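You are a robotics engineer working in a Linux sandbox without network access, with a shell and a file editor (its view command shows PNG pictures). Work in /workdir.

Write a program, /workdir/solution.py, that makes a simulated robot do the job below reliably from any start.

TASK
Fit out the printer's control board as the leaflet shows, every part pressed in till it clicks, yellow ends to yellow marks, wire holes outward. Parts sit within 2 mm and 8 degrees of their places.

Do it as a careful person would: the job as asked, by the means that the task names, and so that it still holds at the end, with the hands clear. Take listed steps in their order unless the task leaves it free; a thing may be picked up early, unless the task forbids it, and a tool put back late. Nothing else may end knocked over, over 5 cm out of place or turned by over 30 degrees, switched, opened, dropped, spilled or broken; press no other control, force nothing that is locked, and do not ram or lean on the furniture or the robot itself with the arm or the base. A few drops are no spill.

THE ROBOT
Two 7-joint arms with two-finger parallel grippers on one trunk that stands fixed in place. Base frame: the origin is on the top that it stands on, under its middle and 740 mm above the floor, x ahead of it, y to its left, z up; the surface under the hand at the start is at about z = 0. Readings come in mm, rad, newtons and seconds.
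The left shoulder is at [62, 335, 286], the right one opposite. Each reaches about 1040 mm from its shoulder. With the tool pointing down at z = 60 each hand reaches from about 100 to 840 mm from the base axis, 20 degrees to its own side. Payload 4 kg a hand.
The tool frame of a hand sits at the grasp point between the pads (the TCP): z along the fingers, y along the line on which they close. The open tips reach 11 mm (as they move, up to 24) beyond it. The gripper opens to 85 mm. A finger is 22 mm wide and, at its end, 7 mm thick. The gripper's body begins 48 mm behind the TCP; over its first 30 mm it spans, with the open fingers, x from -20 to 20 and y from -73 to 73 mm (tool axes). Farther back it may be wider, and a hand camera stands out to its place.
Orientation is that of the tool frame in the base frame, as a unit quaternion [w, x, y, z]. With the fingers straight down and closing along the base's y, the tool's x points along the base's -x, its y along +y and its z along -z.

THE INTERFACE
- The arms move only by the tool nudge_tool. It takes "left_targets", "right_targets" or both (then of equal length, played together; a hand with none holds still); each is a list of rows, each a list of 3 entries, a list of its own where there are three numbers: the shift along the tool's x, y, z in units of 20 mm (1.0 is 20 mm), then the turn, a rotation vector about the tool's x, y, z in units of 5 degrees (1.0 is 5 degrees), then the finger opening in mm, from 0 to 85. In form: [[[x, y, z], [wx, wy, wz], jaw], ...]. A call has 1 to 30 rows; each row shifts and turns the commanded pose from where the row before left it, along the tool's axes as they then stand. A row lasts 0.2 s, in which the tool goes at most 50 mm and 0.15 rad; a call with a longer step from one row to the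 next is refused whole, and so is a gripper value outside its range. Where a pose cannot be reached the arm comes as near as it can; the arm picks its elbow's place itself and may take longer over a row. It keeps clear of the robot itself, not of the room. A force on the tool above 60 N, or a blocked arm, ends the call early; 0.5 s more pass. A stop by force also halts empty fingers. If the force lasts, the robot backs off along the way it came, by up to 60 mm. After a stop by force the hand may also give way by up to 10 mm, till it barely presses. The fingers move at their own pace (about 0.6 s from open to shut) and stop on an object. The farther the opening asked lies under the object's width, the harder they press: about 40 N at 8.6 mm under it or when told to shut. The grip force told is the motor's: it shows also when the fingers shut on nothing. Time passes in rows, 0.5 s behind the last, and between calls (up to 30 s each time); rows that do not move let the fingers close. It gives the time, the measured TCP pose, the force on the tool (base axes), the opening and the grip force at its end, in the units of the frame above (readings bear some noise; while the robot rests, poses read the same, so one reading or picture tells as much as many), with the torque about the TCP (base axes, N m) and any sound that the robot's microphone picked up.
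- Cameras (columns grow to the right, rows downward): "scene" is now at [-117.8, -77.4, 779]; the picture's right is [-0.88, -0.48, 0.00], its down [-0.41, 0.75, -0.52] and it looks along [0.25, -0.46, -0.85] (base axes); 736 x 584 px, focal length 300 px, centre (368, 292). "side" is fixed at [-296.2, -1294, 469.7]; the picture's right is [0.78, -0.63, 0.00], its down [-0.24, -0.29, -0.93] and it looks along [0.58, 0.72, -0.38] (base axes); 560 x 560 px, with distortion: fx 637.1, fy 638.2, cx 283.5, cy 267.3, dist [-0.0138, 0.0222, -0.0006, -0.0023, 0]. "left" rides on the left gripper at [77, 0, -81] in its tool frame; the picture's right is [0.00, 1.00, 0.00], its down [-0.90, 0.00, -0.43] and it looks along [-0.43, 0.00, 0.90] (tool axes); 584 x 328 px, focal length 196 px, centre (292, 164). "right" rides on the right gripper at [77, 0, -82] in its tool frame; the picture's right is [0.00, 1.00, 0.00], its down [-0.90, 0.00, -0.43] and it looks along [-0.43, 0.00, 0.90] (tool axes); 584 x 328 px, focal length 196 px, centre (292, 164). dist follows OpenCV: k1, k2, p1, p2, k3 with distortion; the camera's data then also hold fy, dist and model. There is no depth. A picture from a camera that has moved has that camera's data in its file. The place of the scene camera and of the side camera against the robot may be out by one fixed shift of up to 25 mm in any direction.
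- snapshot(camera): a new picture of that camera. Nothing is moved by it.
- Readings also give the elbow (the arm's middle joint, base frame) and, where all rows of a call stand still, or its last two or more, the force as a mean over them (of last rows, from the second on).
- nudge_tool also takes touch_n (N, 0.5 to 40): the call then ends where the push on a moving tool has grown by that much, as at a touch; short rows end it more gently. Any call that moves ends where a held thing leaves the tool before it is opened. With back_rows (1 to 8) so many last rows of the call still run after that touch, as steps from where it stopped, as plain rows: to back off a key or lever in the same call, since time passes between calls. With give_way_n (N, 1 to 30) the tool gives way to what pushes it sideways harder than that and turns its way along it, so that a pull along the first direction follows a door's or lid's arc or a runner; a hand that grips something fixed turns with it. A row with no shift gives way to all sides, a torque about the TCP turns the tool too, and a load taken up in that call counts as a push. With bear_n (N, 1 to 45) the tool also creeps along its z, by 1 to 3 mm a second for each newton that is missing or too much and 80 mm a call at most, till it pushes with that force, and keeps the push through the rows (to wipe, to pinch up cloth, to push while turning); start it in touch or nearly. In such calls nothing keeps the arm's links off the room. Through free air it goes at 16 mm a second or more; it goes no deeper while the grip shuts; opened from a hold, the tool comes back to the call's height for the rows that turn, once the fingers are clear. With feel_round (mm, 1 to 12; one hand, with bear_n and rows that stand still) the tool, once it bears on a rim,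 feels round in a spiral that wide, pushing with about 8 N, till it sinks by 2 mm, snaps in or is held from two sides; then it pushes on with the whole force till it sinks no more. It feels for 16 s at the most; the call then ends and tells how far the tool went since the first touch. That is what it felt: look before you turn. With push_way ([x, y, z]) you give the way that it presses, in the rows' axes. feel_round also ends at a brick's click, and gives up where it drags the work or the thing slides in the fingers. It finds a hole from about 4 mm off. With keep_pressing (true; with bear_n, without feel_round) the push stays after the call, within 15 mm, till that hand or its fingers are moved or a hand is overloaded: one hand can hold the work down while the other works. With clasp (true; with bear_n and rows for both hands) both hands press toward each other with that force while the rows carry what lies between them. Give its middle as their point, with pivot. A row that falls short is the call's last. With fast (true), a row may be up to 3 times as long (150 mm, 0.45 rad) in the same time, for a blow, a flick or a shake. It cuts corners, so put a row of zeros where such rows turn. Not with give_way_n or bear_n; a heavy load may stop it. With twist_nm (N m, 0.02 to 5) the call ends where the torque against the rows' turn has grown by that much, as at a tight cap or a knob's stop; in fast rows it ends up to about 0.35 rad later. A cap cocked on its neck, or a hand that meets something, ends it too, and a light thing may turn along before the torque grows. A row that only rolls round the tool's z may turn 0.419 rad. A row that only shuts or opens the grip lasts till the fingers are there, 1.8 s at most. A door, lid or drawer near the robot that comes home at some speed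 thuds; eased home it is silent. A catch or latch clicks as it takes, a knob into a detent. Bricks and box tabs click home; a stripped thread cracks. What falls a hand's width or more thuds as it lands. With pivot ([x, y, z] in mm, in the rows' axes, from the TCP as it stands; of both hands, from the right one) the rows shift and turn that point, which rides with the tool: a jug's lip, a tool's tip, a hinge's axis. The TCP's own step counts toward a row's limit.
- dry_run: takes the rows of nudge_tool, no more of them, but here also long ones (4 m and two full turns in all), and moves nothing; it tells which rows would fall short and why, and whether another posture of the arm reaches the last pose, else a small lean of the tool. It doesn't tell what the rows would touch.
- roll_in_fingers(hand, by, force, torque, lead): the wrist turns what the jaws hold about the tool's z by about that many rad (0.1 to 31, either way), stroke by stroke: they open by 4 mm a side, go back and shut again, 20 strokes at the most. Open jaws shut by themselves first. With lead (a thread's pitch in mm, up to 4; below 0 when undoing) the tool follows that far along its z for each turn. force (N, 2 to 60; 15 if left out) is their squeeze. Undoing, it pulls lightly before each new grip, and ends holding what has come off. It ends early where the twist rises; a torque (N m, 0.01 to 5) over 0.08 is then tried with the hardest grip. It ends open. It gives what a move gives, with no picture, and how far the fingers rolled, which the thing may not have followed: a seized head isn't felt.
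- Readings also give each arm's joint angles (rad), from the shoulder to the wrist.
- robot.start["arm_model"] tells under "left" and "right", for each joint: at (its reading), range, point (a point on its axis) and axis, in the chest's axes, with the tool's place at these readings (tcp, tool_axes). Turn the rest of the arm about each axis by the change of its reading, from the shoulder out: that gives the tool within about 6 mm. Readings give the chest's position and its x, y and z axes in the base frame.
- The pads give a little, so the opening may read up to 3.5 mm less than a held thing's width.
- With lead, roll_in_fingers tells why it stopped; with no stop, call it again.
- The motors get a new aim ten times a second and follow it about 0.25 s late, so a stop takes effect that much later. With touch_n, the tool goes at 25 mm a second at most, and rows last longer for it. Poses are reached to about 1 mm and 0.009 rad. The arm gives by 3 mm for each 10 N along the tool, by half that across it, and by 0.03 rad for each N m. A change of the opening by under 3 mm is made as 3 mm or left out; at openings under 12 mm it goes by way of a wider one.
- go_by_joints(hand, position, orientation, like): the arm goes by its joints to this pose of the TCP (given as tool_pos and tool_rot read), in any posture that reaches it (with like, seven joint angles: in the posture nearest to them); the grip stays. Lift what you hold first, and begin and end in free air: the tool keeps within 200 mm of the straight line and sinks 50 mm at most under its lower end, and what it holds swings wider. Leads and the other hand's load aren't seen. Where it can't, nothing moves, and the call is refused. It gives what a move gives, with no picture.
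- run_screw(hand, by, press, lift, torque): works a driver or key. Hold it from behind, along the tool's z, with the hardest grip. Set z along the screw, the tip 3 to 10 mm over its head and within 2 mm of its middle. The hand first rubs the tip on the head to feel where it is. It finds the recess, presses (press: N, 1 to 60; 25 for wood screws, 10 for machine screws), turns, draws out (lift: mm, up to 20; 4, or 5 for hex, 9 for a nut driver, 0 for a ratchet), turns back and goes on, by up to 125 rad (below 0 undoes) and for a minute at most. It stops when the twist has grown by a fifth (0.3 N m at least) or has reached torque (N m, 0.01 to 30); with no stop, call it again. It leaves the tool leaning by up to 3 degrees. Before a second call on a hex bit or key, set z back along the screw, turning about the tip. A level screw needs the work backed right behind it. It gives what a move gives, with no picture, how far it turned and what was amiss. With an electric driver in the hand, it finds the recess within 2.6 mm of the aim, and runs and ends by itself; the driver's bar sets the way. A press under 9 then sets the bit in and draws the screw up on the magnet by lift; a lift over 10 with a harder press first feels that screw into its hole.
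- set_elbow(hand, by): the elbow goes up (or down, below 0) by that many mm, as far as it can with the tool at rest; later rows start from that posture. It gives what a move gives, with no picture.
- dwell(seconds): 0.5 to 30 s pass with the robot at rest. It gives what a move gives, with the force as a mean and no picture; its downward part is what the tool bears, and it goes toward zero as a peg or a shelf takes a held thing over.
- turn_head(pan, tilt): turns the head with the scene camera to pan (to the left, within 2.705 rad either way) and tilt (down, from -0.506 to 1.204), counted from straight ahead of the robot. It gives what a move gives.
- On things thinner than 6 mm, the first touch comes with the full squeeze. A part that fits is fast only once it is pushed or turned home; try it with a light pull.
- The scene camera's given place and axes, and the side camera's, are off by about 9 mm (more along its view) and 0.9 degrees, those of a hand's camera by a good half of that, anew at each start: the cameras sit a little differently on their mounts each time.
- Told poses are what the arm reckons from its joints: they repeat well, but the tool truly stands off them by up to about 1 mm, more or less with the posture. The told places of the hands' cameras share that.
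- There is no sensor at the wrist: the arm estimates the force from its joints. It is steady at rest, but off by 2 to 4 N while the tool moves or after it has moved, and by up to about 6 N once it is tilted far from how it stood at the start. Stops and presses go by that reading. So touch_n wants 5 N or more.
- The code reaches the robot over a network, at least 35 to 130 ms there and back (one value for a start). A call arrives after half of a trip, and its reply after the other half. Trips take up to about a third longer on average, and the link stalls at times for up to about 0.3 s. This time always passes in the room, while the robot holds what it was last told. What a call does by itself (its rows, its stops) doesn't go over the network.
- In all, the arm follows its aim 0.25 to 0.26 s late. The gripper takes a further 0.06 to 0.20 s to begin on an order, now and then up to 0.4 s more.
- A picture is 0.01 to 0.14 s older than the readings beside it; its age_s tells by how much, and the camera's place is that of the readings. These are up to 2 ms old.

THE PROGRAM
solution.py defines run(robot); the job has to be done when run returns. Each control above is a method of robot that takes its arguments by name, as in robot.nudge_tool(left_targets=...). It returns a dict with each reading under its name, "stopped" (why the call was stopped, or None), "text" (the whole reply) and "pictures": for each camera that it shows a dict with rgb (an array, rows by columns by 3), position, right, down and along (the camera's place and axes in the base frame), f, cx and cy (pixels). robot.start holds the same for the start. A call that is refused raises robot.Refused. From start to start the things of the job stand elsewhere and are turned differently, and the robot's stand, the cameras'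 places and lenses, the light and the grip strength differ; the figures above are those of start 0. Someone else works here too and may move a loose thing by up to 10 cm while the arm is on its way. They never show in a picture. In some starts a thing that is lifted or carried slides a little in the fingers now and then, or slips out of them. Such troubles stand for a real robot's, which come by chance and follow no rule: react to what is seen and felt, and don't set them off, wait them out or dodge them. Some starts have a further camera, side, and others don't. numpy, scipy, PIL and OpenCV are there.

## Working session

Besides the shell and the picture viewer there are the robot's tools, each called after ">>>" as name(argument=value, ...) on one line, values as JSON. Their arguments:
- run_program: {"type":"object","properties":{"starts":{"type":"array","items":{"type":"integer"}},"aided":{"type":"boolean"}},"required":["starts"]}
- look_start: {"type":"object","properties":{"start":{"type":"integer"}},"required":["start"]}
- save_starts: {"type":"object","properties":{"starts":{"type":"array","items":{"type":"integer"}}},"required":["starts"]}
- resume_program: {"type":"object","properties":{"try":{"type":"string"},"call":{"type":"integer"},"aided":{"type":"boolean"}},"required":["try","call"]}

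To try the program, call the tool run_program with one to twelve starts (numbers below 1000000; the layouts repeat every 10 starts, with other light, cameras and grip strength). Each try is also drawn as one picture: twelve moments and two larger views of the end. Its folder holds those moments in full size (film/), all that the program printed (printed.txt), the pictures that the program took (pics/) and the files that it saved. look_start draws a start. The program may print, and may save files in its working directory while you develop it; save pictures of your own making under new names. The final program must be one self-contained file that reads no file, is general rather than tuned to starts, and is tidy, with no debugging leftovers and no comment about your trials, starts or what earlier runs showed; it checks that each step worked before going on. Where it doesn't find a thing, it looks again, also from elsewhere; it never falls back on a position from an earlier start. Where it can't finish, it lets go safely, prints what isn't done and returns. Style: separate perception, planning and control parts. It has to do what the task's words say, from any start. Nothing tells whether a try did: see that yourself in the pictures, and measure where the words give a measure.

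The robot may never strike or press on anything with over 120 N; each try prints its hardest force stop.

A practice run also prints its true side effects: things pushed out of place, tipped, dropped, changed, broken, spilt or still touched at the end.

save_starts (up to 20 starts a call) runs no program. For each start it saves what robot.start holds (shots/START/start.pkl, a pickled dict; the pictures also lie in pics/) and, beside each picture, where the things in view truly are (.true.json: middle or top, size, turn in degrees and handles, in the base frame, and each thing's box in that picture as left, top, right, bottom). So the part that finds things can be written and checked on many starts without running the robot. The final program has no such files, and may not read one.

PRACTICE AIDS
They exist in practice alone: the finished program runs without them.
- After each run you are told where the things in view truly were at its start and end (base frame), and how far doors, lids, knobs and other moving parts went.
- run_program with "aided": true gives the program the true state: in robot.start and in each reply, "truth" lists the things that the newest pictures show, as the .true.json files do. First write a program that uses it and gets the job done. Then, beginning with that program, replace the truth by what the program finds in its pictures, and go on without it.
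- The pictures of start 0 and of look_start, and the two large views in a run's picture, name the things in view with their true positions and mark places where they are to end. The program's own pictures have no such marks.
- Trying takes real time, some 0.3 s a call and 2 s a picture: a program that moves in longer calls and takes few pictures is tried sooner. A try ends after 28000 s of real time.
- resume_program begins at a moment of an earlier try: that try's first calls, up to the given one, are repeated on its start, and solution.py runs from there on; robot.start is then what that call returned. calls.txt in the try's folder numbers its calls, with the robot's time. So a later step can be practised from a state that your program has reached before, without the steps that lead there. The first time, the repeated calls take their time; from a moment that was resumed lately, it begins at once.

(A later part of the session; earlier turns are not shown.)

```bash
cd /workdir && cat src/e_things.py
```

```text
# ======================================================================================
# Perception: the parts
# ======================================================================================

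HUE_LIMITS = (12, 36, 70, 175, 246, 325)
RED, ORANGE, YELLOW, GREEN, BLUE, PURPLE, WHITE = range(7)
USUAL_HUES = {
    STEPPER: [(0, 15, 8, 0, 62, 12, 3), (0, 6, 3, 0, 13, 75, 3)],
    EXTRUDER: [(1, 36, 56, 0, 0, 6, 1), (0, 12, 10, 0, 2, 73, 3)],
    FUSE_20: [(0, 3, 92, 0, 0, 0, 5)], FUSE_15: [(0, 0, 0, 0, 90, 0, 10)], FUSE_10: [(88, 2, 0, 0, 0, 0, 10)],
    RELAY: [(0, 1, 1, 0, 1, 0, 97)], RADIO: [(0, 5, 15, 0, 42, 1, 37), (0, 10, 10, 0, 70, 1, 9)],
    NARROW: [(0, 0, 0, 97, 0, 0, 3)], WIDE: [(2, 96, 0, 0, 0, 0, 2)], BRIDGE: [(2, 97, 0, 0, 0, 0, 1)],
}
HUE_MATERIALS = {RED: 'red orange', ORANGE: 'orange gold yellow pins', YELLOW: 'yellow gold pins', GREEN: 'green',
                 BLUE: 'blue navy purple metal', PURPLE: 'purple', WHITE: 'white metal gold any'}
LONGEST_SMALL_PART = 75.0
GOOD_READING, FAIR_READING = 0.5, 0.3


@dataclass
class Blob:
    """A coloured patch in a view: its pixels, the box round it on the bench and its share of each hue."""
    view: View
    pixels: np.ndarray
    pose: np.ndarray
    size: np.ndarray
    hues: np.ndarray
    whole: bool

    @property
    def distance(self):
        """From the camera; a blob that is cut off counts as a far one."""
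        return np.linalg.norm((self.view.camera - self.pose)[:3, 3]) + 500 * (not self.whole)

    def share_in(self, mask):
        return mask[self.pixels[:, 1], self.pixels[:, 0]].mean()

    def likeness(self, kind):
        """From 0 to 1."""
        if (kind is BRIDGE) != (self.size[1] > LONGEST_SMALL_PART) and (self.whole or kind is not BRIDGE):
            return 0.0
        return max(np.sqrt(self.hues * usual / 100).sum() for usual in USUAL_HUES[kind])


def hue_classes(view, bare):
    """For each pixel its hue; -1 for grey and for the holders' pink."""
    soft = smooth(view.rgb, 0.6)
    angle = cv2.cvtColor(soft, cv2.COLOR_RGB2HSV)[..., 0]
    hue = np.digitize(angle, HUE_LIMITS) % 6
    hue[(angle > 312) & (angle < 354) & (soft[..., 0] < 2.5 * soft[..., 1])] = -1
    top = fill_in(soft, bare + np.float32(1e-4), 10).mean(-1)
    white = soft.min(-1) > 1.3 * np.maximum(top, 0.75)
    return np.where(colourfulness(soft) > 0.27, hue, np.where(white, WHITE, -1))


def foreign_hues(view, hue, shape, board):
    """Mask of the pixels whose hue nothing has that belongs to the board there."""
    ids, table = draw(view, np.r_[0, 0, view.rgb.shape[1::-1]], [(PLATE, board), (shape, board)])
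    materials, margin = table[ids, 2], int(2 * view.f / np.linalg.norm((view.camera - board)[:3, 3]) + 1.5)
    foreign = np.zeros(hue.shape, bool)
    for own, names in HUE_MATERIALS.items():
        foreign |= (hue == own) & ~grown(np.isin(materials, [MATERIAL[name] for name in names.split()]), margin)
    return opened(foreign, 3)


def paper(view, white):
    """Mask of the white areas that are too large for a part."""
    labels, _ = ndimage.label(opened(white, 3))
    large = [label for label in np.flatnonzero(np.bincount(labels.ravel()) > 60)[1:]
             if np.ptp(view.on_plane(np.argwhere(labels == label)[:, ::-1], 9), axis=0).max() > 55]
    return ndimage.binary_propagation(np.isin(labels, large), mask=white)


def find_blobs(view, bare, holders, shape, board, read, strays):
    """Patches of the size of a part that lie amid the bare top and the holders; with `strays` also on the board.

    `read` masks the parts that are known already, so that one which touches them shows by itself.
    """
    hue = hue_classes(view, bare)
    hue[paper(view, (hue == WHITE) & (view.free > 0) & ~cover(view, [apply(board, shape.outline)], 3))] = -1
    on_holder = cover(view, [apply(at, HOLDER.outline) for at in holders], 3)
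    on_board = cover(view, apply(board, np.vstack([shape.corners, PLATE.corners[1:]])), 3)
    holder_tops = cover(view, [apply(at, HOLDER.corners[0, 1::2]) for at in holders])
    hue[on_holder & (hue == RED) & (view.rgb[..., 0] < np.maximum(2.5 * view.rgb[..., 1], 0.7))] = -1
    hue[grown(on_board, 3) & (hue == GREEN) & (view.rgb[..., 1] - view.rgb[..., 2] < 0.4)] = -1
    usable = (view.free > 0) & ~read & (~on_board | (strays and foreign_hues(view, hue, shape, board)))
    coloured = opened((hue >= 0) & usable, 2)
    fans = grown(opened(hue == ORANGE, 4), int(17 * view.f / view.camera[2, 3])) & (view.rgb.max(-1) < 0.5) & usable
    ground = bare | on_holder | on_board | cover(view, apply(board, PLATE.corners))
    cut = grown(np.pad(view.free[1:-1, 1:-1], 1) == 0, 1)
    count, labels, stats, _ = cv2.connectedComponentsWithStats(grown(coloured | fans, 1).astype(np.uint8))
    blobs, view = [], replace(view, free=view.free * ~read)
    for label in range(1, count):
        x, y, w, h, _ = stats[label]
        window = np.array([max(x - 12, 0), max(y - 12, 0), x + w + 12, y + h + 12])
        patch = crop(labels, window) == label
        pixels = np.argwhere(patch & crop(coloured, window))[:, ::-1] + window[:2]
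        ring = grown(patch, 10) & ~grown(patch, 4) & (crop(view.free, window) > 0)
        if len(pixels) < 12:
            continue
        z = 9 + (BOARD_HEIGHT + 3 if on_board[pixels[:, 1], pixels[:, 0]].mean() > 0.6 else
                 HOLDER.high[0, 2] if holder_tops[pixels[:, 1], pixels[:, 0]].mean() > 0.8 else 0)
        (x, y), size, angle = cv2.minAreaRect(view.on_plane(pixels, z)[:, :2].astype(np.float32))
        hues = np.bincount(hue[pixels[:, 1], pixels[:, 0]], minlength=7) / len(pixels)
        longest, open_share = 260 if hues[ORANGE] > 0.7 else LONGEST_SMALL_PART, 0.55 if hues[WHITE] > 0.7 else 0.1
        if min(size) > 3.5 and 9 < max(size) < longest and crop(ground, window)[ring].sum() > open_share * ring.sum():
            blobs.append(Blob(view, pixels, shift(x, y, z) @ turn(EZ, angle + 90 * (size[0] > size[1])), np.sort(size), hues,
                              not cut[pixels[:, 1], pixels[:, 0]].any()))
    return blobs


def crossing(blobs):
    """Where the lines of sight to the blobs meet, kept near the bench top."""
    matrix, vector = np.diag([1e-4, 1e-4, 0.03]), np.diag([1e-4, 1e-4, 0.03]) @ blobs[0].pose[:3, 3]
    for blob in blobs:
        eye = blob.view.camera[:3, 3]
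        way = unit(blob.pose[:3, 3] - eye)
        across = (np.eye(3) - np.outer(way, way)) * (1 if blob.whole else 0.05)
        matrix, vector = matrix + across, vector + across @ eye
    return np.linalg.solve(matrix, vector)


class Patch:
    """A window of a view round a part, with how much better each material suits a pixel than what lies behind.

    The scenery is a list of (shape, pose); where it stands in front of the part, pixels are left out.
    The core is a list of convex outlines that the part is expected to fill.
    """

    def __init__(self, view, outline, scenery=(), core=()):
        view = with_ground(view, outline, core)
        self.view, self.window, self.scenery = view, view.window(outline, 5), scenery
        image, free = crop(view.rgb, self.window), crop(view.free, self.window)
        if scenery:
            behind = Comparison(view, self.window, scenery, true_colours=True)
            depth = apply(inverse(view.camera), outline.mean(0))[2]
            free[grown(behind.nearness(len(scenery) - 1) > 1 / (depth - 13), 1)] = 0
            ground = behind.drawn
        else:
            ground = fill_in(image, crop(view.ground, self.window) * free + np.float32(1e-6), 3)

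        def misfit(expected):
            return np.log1p(((image - expected) ** 2).sum(-1) / 0.3 ** 2) * free
        self.empty = misfit(ground)
        gains = np.array([self.empty - misfit(nearest_shade(image, m, view.dim)) - 0.1 for m in MATERIAL.values()], np.float32)
        gains[MATERIAL['any']] = gains[1:].max(0) / 2
        self.gains = np.pad(gains, ((0, 0), (1, 1), (1, 1)))

    def scores(self, shape, at, offsets):
        """How well the shape suits the window at a pose, moved by each of the offsets."""
        ids, table = draw(self.view, self.window, [(shape, at)])
        rows, columns = np.nonzero(ids)
        du, dv = np.rint(self.view.project(at[:3, 3] + offsets) - self.view.project(at[:3, 3])).astype(int).T[..., None]
        h, w = self.gains.shape[1:]
        return self.gains[table[ids[rows, columns], 2].astype(int), (rows + dv + 1).clip(0, h - 1), (columns + du + 1).clip(0, w - 1)].sum(1)


@dataclass
class Reading:
    """A part's kind and pose as read from views, the share of the picture's misfit that it explains, and its cost."""
    kind: Kind
    pose: np.ndarray
    explained: float
    cost: float


def with_ground(view, outline, core):
    """A copy of the view with a mask of the pixels that may show what lies behind a part."""
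    soft, window, filled = smooth(view.rgb, 0.6), view.window(outline, 16), cover(view, core, 2)
    pink = (soft[..., 0] > soft[..., 2]) & (soft[..., 2] > soft[..., 1]) & (soft[..., 0] < 2.5 * soft[..., 1])
    usual = np.median(np.r_[crop(soft, window)[crop((view.free > 0) & ~filled, window)].mean(-1), 1])
    odd = ((colourfulness(soft) > 0.27) & ~pink) | (soft.min(-1) > 1.35 * max(usual, 0.75))
    margin = int(3 * view.f / np.linalg.norm(view.camera[:3, 3] - outline.mean(0)) + view.blur)
    return replace(view, ground=np.float32(~grown(opened(odd, 2), margin) & ~filled), free=view.free.copy())


def box_round(shape, at, margin):
    return apply(at, shape.outline + margin * (2 * CORNER_BITS - 1))


def same_pose(kind, a, b, mm=5, degrees=25):
    gaps = [apart(a @ shift(kind.middle), b @ turn(EZ, half) @ shift(kind.middle)) for half in (0, 180)[:1 + kind.reversible]]
    return any(gap[0] < mm and gap[1] < degrees for gap in gaps)


def about_middle(kind, at, mm, degrees):
    return held_near(at, mm, degrees, kind.middle)


def read_part(kind, at, patches, softens, prior, shape=None):
    views, windows, scenery = [p.view for p in patches], [p.window for p in patches], patches[0].scenery
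    at, _, seen = fit_pose(shape or kind.shape, at, views, softens, prior, scenery, windows, true_colours=True)
    cost = sum(c.cost() + (p.empty * (1 - c.trust)).sum() * 0.3 for c, p in zip(seen, patches))
    own = [grown(c.nearness(len(scenery)) > 0, 1) * c.trust for c in seen]
    left = sum((np.log1p(c.error / 0.3 ** 2) * weight).sum() for c, weight in zip(seen, own))
    before = sum((p.empty * weight).sum() for p, weight in zip(patches, own))
    return Reading(kind, at, 1 - (left + 5) / (before + 5), cost)


def resting(kind, at, levels, degrees=9):
    """The pose laid flat on one of the levels, if it nearly rests there."""
    rest = max(kind.rests, key=lambda r: r[2, :3] @ at[2, :3])
    if rest[2, :3] @ at[2, :3] < np.cos(np.radians(degrees)):
        return None
    flat = pose(Rotation.align_vectors([EZ], [at[:3, :3] @ rest[2, :3]])[0].as_matrix() @ at[:3, :3])
    middle, flat = apply(at, kind.middle), kind.set_down(flat)
    height = middle[2] - apply(flat, kind.middle)[2]
    level = min(levels, key=lambda z: abs(z - height))
    return shift(middle[0], middle[1], level) @ flat if abs(level - height) < 3.5 else None


def small_guesses(blobs, kinds, leaning):
    """A box round the part that the blobs show, (kind, pose) that it may have there, and by how much those may be out."""
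    centre, widest = crossing(blobs), max(blobs, key=lambda blob: (blob.whole, -blob.size[1]))
    half = np.array([1, 1, 0.8]) * max(19, widest.size[1] / 2 + 4)
    guesses = []
    for kind in kinds:
        poses = [turn(EZ, yaw) @ rest for rest in kind.rests
                 for yaw in range(0, 180 if kind.reversible and abs(rest[2, 2]) > 0.9 else 360, 15)]
        if leaning:
            poses += [kind.set_down(pose(rot)) for rot in Rotation.random(700, random_state=1).as_matrix()]
        guesses += [(kind, shift(*centre[:2], leaning * max(0, centre[2] - apply(at, kind.middle)[2])) @ at) for at in poses]
    outline = apply(shift(centre) @ pose(widest.pose[:3, :3]), half * (2 * CORNER_BITS - 1))
    return outline, guesses, 4.5 + max(0, widest.size[1] - 30) / 2


def long_axis(blobs):
    """A frame whose y runs along a long part that may slope, from the planes in which the views show it."""
    frame = max(blobs, key=lambda blob: blob.size[1]).pose
    rows, values = [np.diag([0.1, 0.3, 0.1, 0.3])], [0.3 * np.array([0, 35 - frame[2, 3], 0, 35 - frame[2, 3]])]
    for blob in blobs:
        camera = inverse(frame) @ blob.view.camera
        rays = blob.view.rays(blob.pixels) @ frame[:3, :3]
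        normal = np.linalg.svd(rays / np.linalg.norm(rays, axis=1)[:, None], full_matrices=False)[2][2] * min(blob.size[1] / 120, 1)
        rows.append(np.kron(np.eye(2), normal[::2]))
        values.append(normal @ camera[:3, 3] - normal[1] * np.array([-50, 50]))
    x0, z0, x1, z1 = np.linalg.lstsq(np.vstack(rows), np.concatenate(values), rcond=None)[0]
    slope = Rotation.align_vectors([(x1 - x0, 100, z1 - z0)], [EY])[0].as_matrix()
    return frame @ pose(slope, ((x0 + x1) / 2, 0, (z0 + z1) / 2))


def bridge_guesses(blobs, leaning):
    """The same for the bridge, of which the views may show only one end."""
    blobs = [blob for blob in blobs if blob.likeness(BRIDGE) > 0.4]
    frame = long_axis(blobs) if leaning else max(blobs, key=lambda blob: blob.size[1]).pose @ shift(0, 0, 7)
    points, half = [], BRIDGE.shape.outline[-1, 1]
    for blob in blobs:
        points.append(replace(blob.view, camera=inverse(frame) @ blob.view.camera).on_plane(blob.pixels, 0))
    first, last = np.sort(np.percentile(np.vstack(points)[:, 1], (0.5, 99.5)) + (half, -half))
    frame, slack = frame @ shift(np.median(np.vstack(points)[:, 0]), (first + last) / 2, 0), (last - first) / 2
    if leaning:
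        poses = [shift(0, 0, z) @ turn(EY, roll) @ shift(0, 0, -25) for roll in range(0, 360, 20) for z in (-8, 0, 8)]
    else:
        rests = [turn(EZ, -np.degrees(np.arctan2(-rest[0, 1], rest[1, 1]))) @ rest for rest in BRIDGE.rests if abs(rest[2, 1]) < 0.2]
        poses = [shift(0, 0, -frame[2, 3]) @ turn(EZ, yaw + half_turn) @ rest for yaw in (-10, -5, 0, 5, 10)
                 for rest in rests for half_turn in (0, 180)[:1 + (rest[2, 0] > 0.9)] if rest[2, 0] > -0.9]
    guesses = [(BRIDGE, frame @ shift(0, along, 0) @ at) for along in np.linspace(-slack, slack, int(slack / 8) + 2) for at in poses]
    return apply(frame, (48, half + slack + 12, 22 + 12 * leaning) * (2 * CORNER_BITS - 1)), guesses, 18


def look_alikes(kind, at, levels, leaning):
    """The other poses in which the part's body would fill about the same box."""
    centre, size = kind.body.outline.mean(0), np.ptp(kind.body.outline, axis=0)
    poses = [at]
    for rot in Rotation.create_group('O').as_matrix():
        other = at @ shift(centre) @ pose(rot) @ shift(-centre)
        other = other if leaning else resting(kind, other, levels, 16)
        if other is not None and np.abs(np.abs(rot) @ size - size).max() < 5 and not any(same_pose(kind, other, p, 9) for p in poses):
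            poses.append(other)
    return poses[1:]


def recognise(blobs, kinds, levels, leaning, scenery):
    """Readings of the part that the blobs show from several sides, the best first."""
    outline, guesses, reach = bridge_guesses(blobs, leaning) if kinds == [BRIDGE] else small_guesses(blobs, kinds, leaning)
    patches = [Patch(blob.view, outline, scenery) for blob in blobs]
    steps = np.linspace(-reach, reach, 7 if reach < 7 else 11)
    offsets = np.array([(x, y, 0) for x in steps for y in steps])
    rough = []
    for kind, at in guesses:
        scores = sum(patch.scores(kind.shape, at, offsets) for patch in patches[:3])
        rough.append((scores.max(), kind, shift(offsets[scores.argmax()]) @ at))
    readings, tried = [], []
    for _, kind, at in sorted(rough, key=lambda guess: -guess[0]):
        if not any(kind is other and same_pose(kind, at, start, 8, 24) for other, start in tried):
            tried.append((kind, at))
            readings.append(read_part(kind, at, patches, [1.8, 0.9], about_middle(kind, at, (6, 6, 4), 12)))
            if len(tried) == (4 if kind is BRIDGE else 7 + 5 * leaning):
                break
    best = min(readings, key=lambda reading: reading.cost)
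    for at in look_alikes(best.kind, best.pose, levels, leaning):
        readings.append(read_part(best.kind, at, patches, [1.5, 0.9], about_middle(best.kind, at, 3, 6)))
    final = []
    for reading in sorted(readings, key=lambda r: r.cost):
        if len(final) < 3 and not any(r.kind is reading.kind and same_pose(r.kind, r.pose, reading.pose) for r in final):
            final.append(polish(reading, patches, levels, leaning))
    return sorted(final, key=lambda reading: reading.cost)


def polish(reading, patches, levels, leaning):
    """The reading fitted finely: flat on a level if that suits the pictures about as well."""
    kind = reading.kind
    free = read_part(kind, reading.pose, patches, [0.5, 0], about_middle(kind, reading.pose, 4, 8))
    flat = resting(kind, free.pose, levels)
    if flat is not None:
        flat = read_part(kind, flat, patches, [0.5, 0], about_middle(kind, flat, (4, 4, 0.3), (0.2, 0.2, 8)))
        if not leaning or flat.cost < 1.12 * free.cost:
            return flat
    return replace(free, cost=free.cost * (1.03 if leaning else 1.2))


def hole_evidence(kind, at, view):
    """Up to 1 where a view shows a terminal block's wire holes, or its plain back, as the pose has them; down to -1 if not."""
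    sight = unit(apply(inverse(at), view.camera[:3, 3]) - kind.middle)
    if abs(sight[0]) < 0.25:
        return 0.0
    at = fit_pose(kind.shape, at, [view], [1.2, 0.5], about_middle(kind, at, 1.5, 1.5))[0]
    points = np.array([[(np.sign(sight[0]) * 6.8, box.y + dy, z) for box in kind.shape.boxes if box.material == 'hole'
                        for dy in (-0.7, 0, 0.7) for z in zs] for zs in ((4.3, 5.3, 6.3), (10.3, 11, 11.7))])
    points = apply(at, points)
    if not view.shows(points.reshape(-1, 3)).all():
        return 0.0
    holes, plain = cv2.remap(view.rgb.max(-1), view.project(points).astype(np.float32), None, cv2.INTER_LINEAR).mean(1)
    weight = np.clip((abs(sight[0]) - 0.2) / 0.4, 0, 1) * np.clip(plain / 0.3 - 0.5, 0, 1)
    return float(np.sign(sight[0]) * np.clip((holes / plain - 0.8) / 0.14, -1, 1) * weight)


def confirm(kind, at, view, scenery):
    """The reading of a part from one near view, close to where it was found before and at the same height."""
    patch = Patch(view, box_round(kind.shape, at, 3), scenery)
    reading = read_part(kind, at, [patch], [1.5, 0.6, 0], about_middle(kind, at, (1, 1, 0.7), (0.2, 0.2, 1.5)))
    return replace(reading, pose=shift(0, 0, at[2, 3] - reading.pose[2, 3]) @ reading.pose)


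def without(view, outlines, margin):
    """The view with what these convex things cover left out."""
    return replace(view, free=view.free * ~cover(view, outlines, margin))


def locate_board(shape, board, view, place):
    """The board's pose as one near view shows it, fitted round one place on it."""
    window = view.window(apply(board, place + (70, 70, 10) * (2 * CORNER_BITS - 1)), 0)
    prior = held_near(board, (1.5, 1.5, 0.8), (0.15, 0.15, 0.4), place)
    return fit_pose(shape, board, [view], [1.8, 0.6, 0], prior, windows=[window], true_colours=True)[0]


def trued_up(view, shape, board, place):
    """The view with its camera moved so that the board shows just where it is known to be."""
    return replace(view, camera=board @ inverse(locate_board(shape, board, view, place)) @ view.camera)


def read_in_hand(kind, handle, held, view):
    """The reading of a held part over plain ground, in the tool frame. It may have slid and turned between the pads."""
    at, axes = view.tool @ held, view.tool[:3, :3]
    pivot = apply(at, handle.middle)
    patch = Patch(replace(view, dim=0.4), box_round(kind.shape, at, 7), core=[apply(at, kind.hull)])

    def read(start, mm, degrees):
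        prior = held_near(start, (mm, 0.4, mm), (0.7, degrees, 0.7), handle.middle, axes)
        return read_part(kind, start, [patch], [1.3, 0.6, 0], prior)
    slides = np.arange(-10, 10.1, 0.5)[:, None] * (axes @ (0.45, 0, 0.9))
    starts = [at]
    for degrees in (-12, 0, 12):
        turned = shift(pivot) @ turn(axes[:, 1], degrees) @ shift(-pivot) @ at
        starts.append(shift(slides[patch.scores(kind.shape, turned, slides).argmax()]) @ turned)
    kept = read(at, 0.7, 1.5)
    slid = min((read(start, 2, 4) for start in starts), key=lambda reading: reading.cost * (1 + apart(at, reading.pose)[1] / 100))
    has_slid = slid.cost < 0.66 * kept.cost and slid.explained > 0.6 and not same_pose(kind, slid.pose, at, 1.2, 90)
    reading = slid if has_slid else kept
    return replace(reading, pose=inverse(view.tool) @ reading.pose)


def read_in_seat(kind, goal, views, scenery):
    """Readings of a part that should sit in its seat: as it should, and as it may stand instead."""
    patches = [Patch(view, box_round(kind.body, goal, 5), scenery) for view in views]

    def read(at, mm, degrees):
        return read_part(kind, at, patches, [1.5, 0.6, 0], about_middle(kind, at, mm, degrees), kind.body)
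    others = [read(goal @ shift(0, 0, up), 2, 10) for up in (0, 4)]
    return read(goal, 0.3, 1), others + [read(goal @ turn(EZ, 180), 0.3, 1)] * (not kind.reversible)
```

```bash
cd /workdir && cat src/i_scout.py
```

```text
# ======================================================================================
# Control: looking over the bench
# ======================================================================================

STRIP = 200.0


class Scout:
    """Leads the hand cameras over the bench and keeps the account of what lies there."""

    def __init__(self, crew, bench, head_picture):
        self.crew, self.bench, self.top = crew, bench, TopMap()
        eye, along = np.array(head_picture['position']), np.array(head_picture['along'])
        self.middle = float(np.clip(eye[1] - along[1] * eye[2] / min(along[2], -0.3), -700, 700))
        self.main = 'right' if self.middle < 0 else 'left'
        self.lost_at, self.dropped, self.blind = [], [], set()

    def survey(self):
        """Finds the board, the holders, the furniture and the parts that show from above."""
        hand, bench, strips = self.main, self.bench, {}
        self.crew.arms[hand].open_to(85)
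        ways = np.sign(self.middle - self.crew.arms[hand].tool[1, 3]) * np.array([-2, -1, 0, 1, 2, 3, 4, 5, -3, -4, -5])
        for count, y in enumerate(self.middle + STRIP * ways):
            strips[y] = self._overhead(hand, 240, y, 330) if abs(y) < 1050 else None
            if count >= 4 and strips[y] or count == 4:
                bench.board = find_board([view for view in strips.values() if view])
                if bench.board is not None:
                    break
        else:
            raise Trouble('the board was not found')
        self.middle = bench.board[1, 3]
        for y in np.r_[min(strips) - STRIP * np.arange(1, 4), max(strips) + STRIP * np.arange(1, 4)]:
            if abs(y - self.middle) < WORK_SPAN + 40:
                strips[y] = self._overhead(hand, 240, y, 330)
        if not self.calibrate(hand):
            raise Trouble(f'the {hand} camera could not be brought over the board')
        views = [self.crew.arms[hand].camera.revised(view) for view in strips.values() if view]
        bench.holders, bench.furniture = find_holders(views), Solids()
        for view in views:
            self.top.add_survey(view)
            self.note(view)
        self._outline_furniture()
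        bench.parts = [part for part in bench.parts if self._in_work_area(part.centre)]

    def _outline_furniture(self):
        self.bench.furniture = self.top.furniture(replace(self.bench, parts=[part for part in self.bench.parts if part.long]).clutter())

    def calibrate(self, hand):
        """Finds out, from views of the board, how a hand's camera sits on its mount. Tells whether that is known."""
        bench, camera = self.bench, self.crew.arms[hand].camera
        if camera.calibrated or hand in self.blind:
            return camera.calibrated
        first = not self.crew.arms[other_hand(hand)].camera.calibrated
        views = list(itertools.islice(self._views(hand, bench.board[:3, 3], 175, WIDE_RAYS, by_turn=True), 6))
        if len(views) < 2:
            self.blind.add(hand)
            return False
        for _ in range(4):
            before = camera.mount
            camera.mount, board, camera.blur = calibrate(bench.board_shape(), views, bench.board, 20 if first else 1)
            bench.board = board if first else bench.board
            views = [camera.revised(view) for view in views]
            if max(apart(before, camera.mount)) < 1:
                break
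        camera.calibrated = True
        return True

    def _overhead(self, hand, x, y, height):
        arm = self.crew.arms[hand]
        for tool in itertools.islice(overhead_poses(self.crew.motion(hand, True), arm.camera.mount, arm.tool, x, y, height), 3):
            with contextlib.suppress(NoWay):
                self.crew.go(hand, tool)
                return self.crew.look(hand)
        return None

    def _views(self, hand, target, depth, rays, part=None, by_turn=False):
        """Views of a point from ever new sides; of a part whose pose is known, toward its telling side."""
        arm = self.crew.arms[hand]
        arm.open_to(85)
        vantages = Vantages(self.crew.motion(hand, True), arm.camera.mount,
                            self.bench.clutter(part) + self.bench.furniture, target, depth, rays)
        for _ in range(14):
            facing = part.pose[:3, 0 if part.kind in TERMINALS else 2] if part and part.kind else None
            tool = vantages.next(arm.tool, by_turn, facing)
            if tool is None:
                return
            try:
                self.crew.go(hand, tool)
            except NoWay:
                vantages.taken.pop()
            else:
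                yield self.crew.look(hand)

    def _any_views(self, target, depth, rays, part=None):
        """Views by the main hand, and where that has none by the other."""
        for hand in (self.main, other_hand(self.main)):
            if self.calibrate(hand):
                yield from self._views(hand, target, depth, rays, part)

    def _in_work_area(self, point):
        return (-65 < point[0] < 560 and abs(point[1] - self.middle) < WORK_SPAN + 40
                and self.bench.furniture.clearance(np.r_[point, 0])[()] > -15)

    def _trued_up(self, view, point):
        place = apply(inverse(self.bench.board), point) * (1, 1, 0)
        return trued_up(view, self.bench.board_shape(), self.bench.board, place)

    def note(self, view, strays=False):
        """Enters the parts that a view shows anew and strikes out those that are gone.

        Gives the view's blobs; with `strays` also those on the board, which are not entered.
        """
        bench, bare = self.bench, bare_top(view)
        self.top.add(view, bare)
        bench.spots = self.top.spots(self.middle)
        eye = view.camera[:3, 3]
        read = self._cover(view, [part for part in bench.loose() if part.kind])
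        blobs = find_blobs(view, bare, bench.holders, bench.board_shape(), bench.board, read, strays)
        blobs = [blob for blob in blobs if self._in_work_area(blob.pose[:3, 3]) and unit(eye - blob.pose[:3, 3])[2] > 0.5]
        plain = bare | is_pink(view.rgb)
        for part in bench.loose():
            corners = part.solids().corners()
            mask = cover(view, corners)
            own = [blob for blob in blobs if blob.share_in(mask) > 0.3]
            if not own and view.shows(corners.reshape(-1, 3)).all() and plain[mask].mean() > 0.95:
                self.lose(part)
                continue
            nearest = min(own, key=lambda blob: np.linalg.norm(blob.pose[:3, 3] - part.centre), default=None)
            if nearest and not part.kind and not part.checked and nearest.whole and nearest.distance < part.distance - 20:
                part.take(nearest)
        self._enter([blob for blob in blobs if blob.pose[2, 3] < BOARD_HEIGHT], view)
        return blobs

    @staticmethod
    def _cover(view, parts):
        return cover(view, [corners for part in parts for corners in part.solids().corners(1.5 * part.long)], 3)

    def _enter(self, blobs, view):
        known = self._cover(view, self.bench.loose())
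        self.bench.parts += [Part().take(blob) for blob in blobs if blob.share_in(known) < 0.3]

    def lose(self, part):
        if part in self.bench.parts:
            self.bench.parts.remove(part)
            self.lost_at.append(part.centre)

    def inspect(self, part):
        """Reads the kind and pose of a part, and of those close to it, from near by."""
        part.forget()
        bench, views, seen = self.bench, [], []
        stray = bench.beside_board(part.centre, 60 if part.long else 1)
        rays = WIDE_RAYS + ((-0.45, -0.35), (0.45, -0.35)) if part.long else NEAR_RAYS
        for view in self._any_views(part.centre, 165 if part.long else 105, rays, part):
            views.append(self._trued_up(view, part.centre) if stray else view)
            seen.append(self.note(views[-1], stray))
            if part not in bench.parts:
                return
            if len(seen) in (3, 5, 7) and (self._read(part, seen) or len(seen) == (7 if part.kind else 5)):
                break
        else:
            self._read(part, seen)
        part.checked = True
        self._outline_furniture()
        if part.kind:
            seen = [self.note(view, stray) for view in views]
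        elif part.centre[2] > BOARD_HEIGHT or len(self._blobs_of(part, seen)) < 2:
            bench.parts.remove(part)
        for other in bench.loose():
            if other in bench.parts and not other.kind and not other.checked and other.solids().clearance(np.r_[part.centre, 0], 99)[()] < 45:
                other.checked = self._read(other, seen)

    @staticmethod
    def _blobs_of(part, seen):
        def off(blob):
            sight = unit(blob.pose[:3, 3] - blob.view.camera[:3, 3])
            return np.linalg.norm(np.cross(blob.pose[:3, 3] - part.centre, sight))
        near = [[blob for blob in blobs if off(blob) < (70 if part.long else 18)] for blobs in seen]
        rank = (lambda blob: -len(blob.pixels) * blob.hues[ORANGE]) if part.long else off
        return sorted((min(blobs, key=rank) for blobs in near if blobs), key=lambda blob: not blob.whole)

    def _read(self, part, seen):
        """Sets the part's kind and pose if the views allow; tells whether they leave no doubt."""
        bench, blobs = self.bench, self._blobs_of(part, seen)
        if len(blobs) < 2:
            return False
        likeness = {kind: np.mean([blob.likeness(kind) for blob in blobs]) for kind in KINDS}
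        small = [kind for kind in KINDS if kind is not BRIDGE]
        kinds = [kind for kind in small if likeness[kind] > max(0.4, max(map(likeness.get, small)) - 0.25)]
        if likeness[BRIDGE] > 0.4 and max(blob.size[1] for blob in blobs) > LONGEST_SMALL_PART:
            kinds = [BRIDGE]
        if not kinds:
            return False
        leaning = bool(bench.clutter(part).clearance(np.r_[crossing(blobs), 0])[()] < 15) and not part.long
        levels = [0.0] + [HOLDER.high[0, 2], BOARD_HEIGHT + PLATE.high[0, 2], BOARD_HEIGHT] * leaning
        readings = recognise(blobs, kinds, levels, leaning, bench.scenery(part))
        if readings[0].explained < (0.6 if part.long else GOOD_READING) and not leaning:
            others = recognise(blobs, kinds, levels, True, bench.scenery(part))
            readings = (max(readings, others, key=lambda found: found[0].explained) if part.long
                        else sorted(readings + others, key=lambda reading: reading.cost))
        best = readings[0]
        in_sight = np.mean([blob.view.shows(apply(best.pose, best.kind.hull)).mean() for blob in blobs])
        if best.explained < FAIR_READING or in_sight < 0.35:
            return False
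        part.kind, part.pose, part.likeness = best.kind, best.pose, likeness
        alike, sure = [best.pose], best.explained > GOOD_READING and len(blobs) > 2
        if best.kind in TERMINALS:
            alike.append(best.pose @ turn(EZ, 180))
            evidence = sum(hole_evidence(best.kind, best.pose, blob.view) for blob in blobs)
            part.pose, sure = alike[evidence < 0], sure and abs(evidence) > 0.8
        rivals = [r for r in readings if r.kind is not best.kind or not any(same_pose(best.kind, r.pose, at) for at in alike)]
        part.sure = sure and all(r.cost > 1.04 * best.cost for r in rivals)
        bench.parts = [other for other in bench.parts if other is part or other.seat or not part.fills_place_of(other)]
        return part.sure

    def look_for_dropped(self):
        """Looks round where a part has left the fingers, till one like it shows: it may lie in the next one's way."""
        while self.dropped:
            part, point = self.dropped.pop()
            kind, known = part.kind or max(KINDS, key=part.likeness.get), list(self.bench.parts)
            for _ in self._search_round(point, kind):
                if any(new.likeness[kind] > 0.6 for new in self.bench.parts if new not in known):
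                    break

    def find(self, kind):
        """A loose part of this kind whose pose is known; failing that, an unread one that looks like it."""
        searches, in_vain = self._searches(kind), []

        def worth_a_look(part):
            return not part.checked and sum(np.linalg.norm(part.centre - point) < 130 for point in in_vain) < 3
        for _ in range(120):
            ready = [part for part in self.bench.loose() if part.kind is kind and not worth_a_look(part)]
            likely = [part for part in self.bench.loose() if part.may_be(kind, 0.45, 0.2) and worth_a_look(part)]
            unread = [part for part in self.bench.loose() if not part.kind and not part.long and part.checked
                      and part.may_be(kind, 0.75, 0.1) and sum(move is None or move.rough for move in part.failures) < 3]
            least = min((len(part.failures) for part in likely), default=np.inf)
            if any(len(part.failures) <= least + 1 for part in ready):
                return min(reversed(ready), key=lambda part: len(part.failures))
            if likely:
                part = max(likely, key=lambda part: part.likeness[kind] - len(part.failures))
                self.inspect(part)
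                in_vain += [] if part.kind and part in self.bench.parts else [part.centre]
            elif unread:
                return unread[0]
            elif not next(searches, False):
                break
        raise NotFound(f'no {kind.name} was found')

    def _searches(self, kind):
        """Ever wider looks for a part that is missing."""
        points = []
        while self.lost_at:
            points.append(self.lost_at.pop())
            yield from self._search_round(points[-1], kind)
        yield from self._search_gaps()
        for part in self.bench.loose():
            part.distance = np.inf
        for y in self.middle + 150 * np.array([0, -1, -2, -3, 1, 2, 3]):
            view = self._overhead(self.main, 220, y, 250)
            if view:
                self.note(view)
                yield True

        def promise(part):
            near = any(part.solids().clearance(np.r_[point[:2], 10, 0], 999)[()] < 80 for point in points)
            return part.likeness[kind] + 0.5 * near - part.checked
        suspects = sorted(self.bench.loose(), key=promise, reverse=True)
        yield from self._search_among(suspects[:3])
        yield from self._search_board(kind)
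        yield from self._search_edges()
        yield from self._search_among(suspects[3:])

    def _search_round(self, point, kind):
        """Looks at what lies under a point, and on the board if that is near."""
        for view in itertools.islice(self._any_views(np.r_[point[:2], 10], 220, WIDE_RAYS), 2):
            self.note(view)
            yield True
        if self.bench.beside_board(point, 40):
            yield from self._search_board(kind)

    def _search_among(self, parts):
        """Reads these parts, since one of them may have been taken for something else, or hide a second one."""
        for part in parts:
            if part in self.bench.parts:
                self.inspect(part)
                yield True

    def _search_gaps(self):
        """Looks where the top has not been seen bare."""
        tried = [arm.chain.column[0] for arm in self.crew.arms.values()] + [HEAD_POST[0]]
        for _ in range(10):
            cells = self.top.unexplained(self.middle, self.bench.clutter() + self.bench.furniture)
            cells = cells[ball_gaps(np.c_[cells, np.zeros(len(cells))][:, None], np.array(tried)) > 8]
            if not len(cells):
                return
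            tried.append(np.r_[cells[np.abs(cells[:, 1] - self.middle).argmin()], 30])
            for view in itertools.islice(self._any_views(tried[-1][:3], 190, WIDE_RAYS), 1):
                self.note(view)
                yield True

    def _search_board(self, kind):
        """Looks for a part that lies on the board."""
        for y in (-50, 50):
            middle = apply(self.bench.board, (0, y, 0))
            for view in itertools.islice(self._any_views(middle, 150, WIDE_RAYS), 2):
                view = self._trued_up(view, middle)
                self._enter([blob for blob in self.note(view, True) if blob.likeness(kind) > 0.65], view)
                yield True

    def _search_edges(self):
        """Looks round the board from near by."""
        for x, y in ((-85, -70), (-85, 70), (0, 120), (85, 70), (85, -70), (0, -120)):
            target = apply(self.bench.board, (x, y, 8 - BOARD_HEIGHT))
            for view in itertools.islice(self._any_views(target, 140, WIDE_RAYS), 2):
                self.note(view)
                yield True

    def check_seats(self, parts):
        """Looks whether these parts sit rightly in their seats; one that doesn't counts as loose again."""
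        middle = np.mean([part.centre for part in parts], axis=0)
        spread = max(np.linalg.norm(part.centre - middle) + part.kind.body.radius for part in parts)
        views = list(itertools.islice(self._any_views(middle, 95 + 0.7 * spread, WIDE_RAYS, parts[0]), 2))
        for part in parts:
            part.checked = True
            if not self._sits(part, views):
                near = itertools.islice(self._any_views(part.centre, 165 if part.long else 100, NEAR_RAYS, part), 3)
                if not self._sits(part, list(near), True):
                    print(f'{part.seat.label}: the {part.kind.name} does not sit rightly')
                    part.forget()

    def _sits(self, part, views, if_unclear=False):
        views = [self._trued_up(view, part.centre) for view in views if view.shows(part.centre[None]).all()]
        if not views:
            return if_unclear
        planned, others = read_in_seat(part.kind, part.pose, views, self.bench.scenery(part))
        off = [r for r in others if not same_pose(part.kind, r.pose, part.pose, 1.8, 7)]
        if part.kind in TERMINALS:
            off = [r for r in off if r.pose[:3, 0] @ part.pose[:3, 0] > 0]
            if sum(hole_evidence(part.kind, part.pose, view) for view in views) < (-0.8 if if_unclear else 0.5):
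                return False
        if if_unclear:
            return planned.explained > 0.15 and all(r.cost > 0.8 * planned.cost for r in off)
        return planned.explained > FAIR_READING and all(r.cost > 0.92 * planned.cost for r in off)
```

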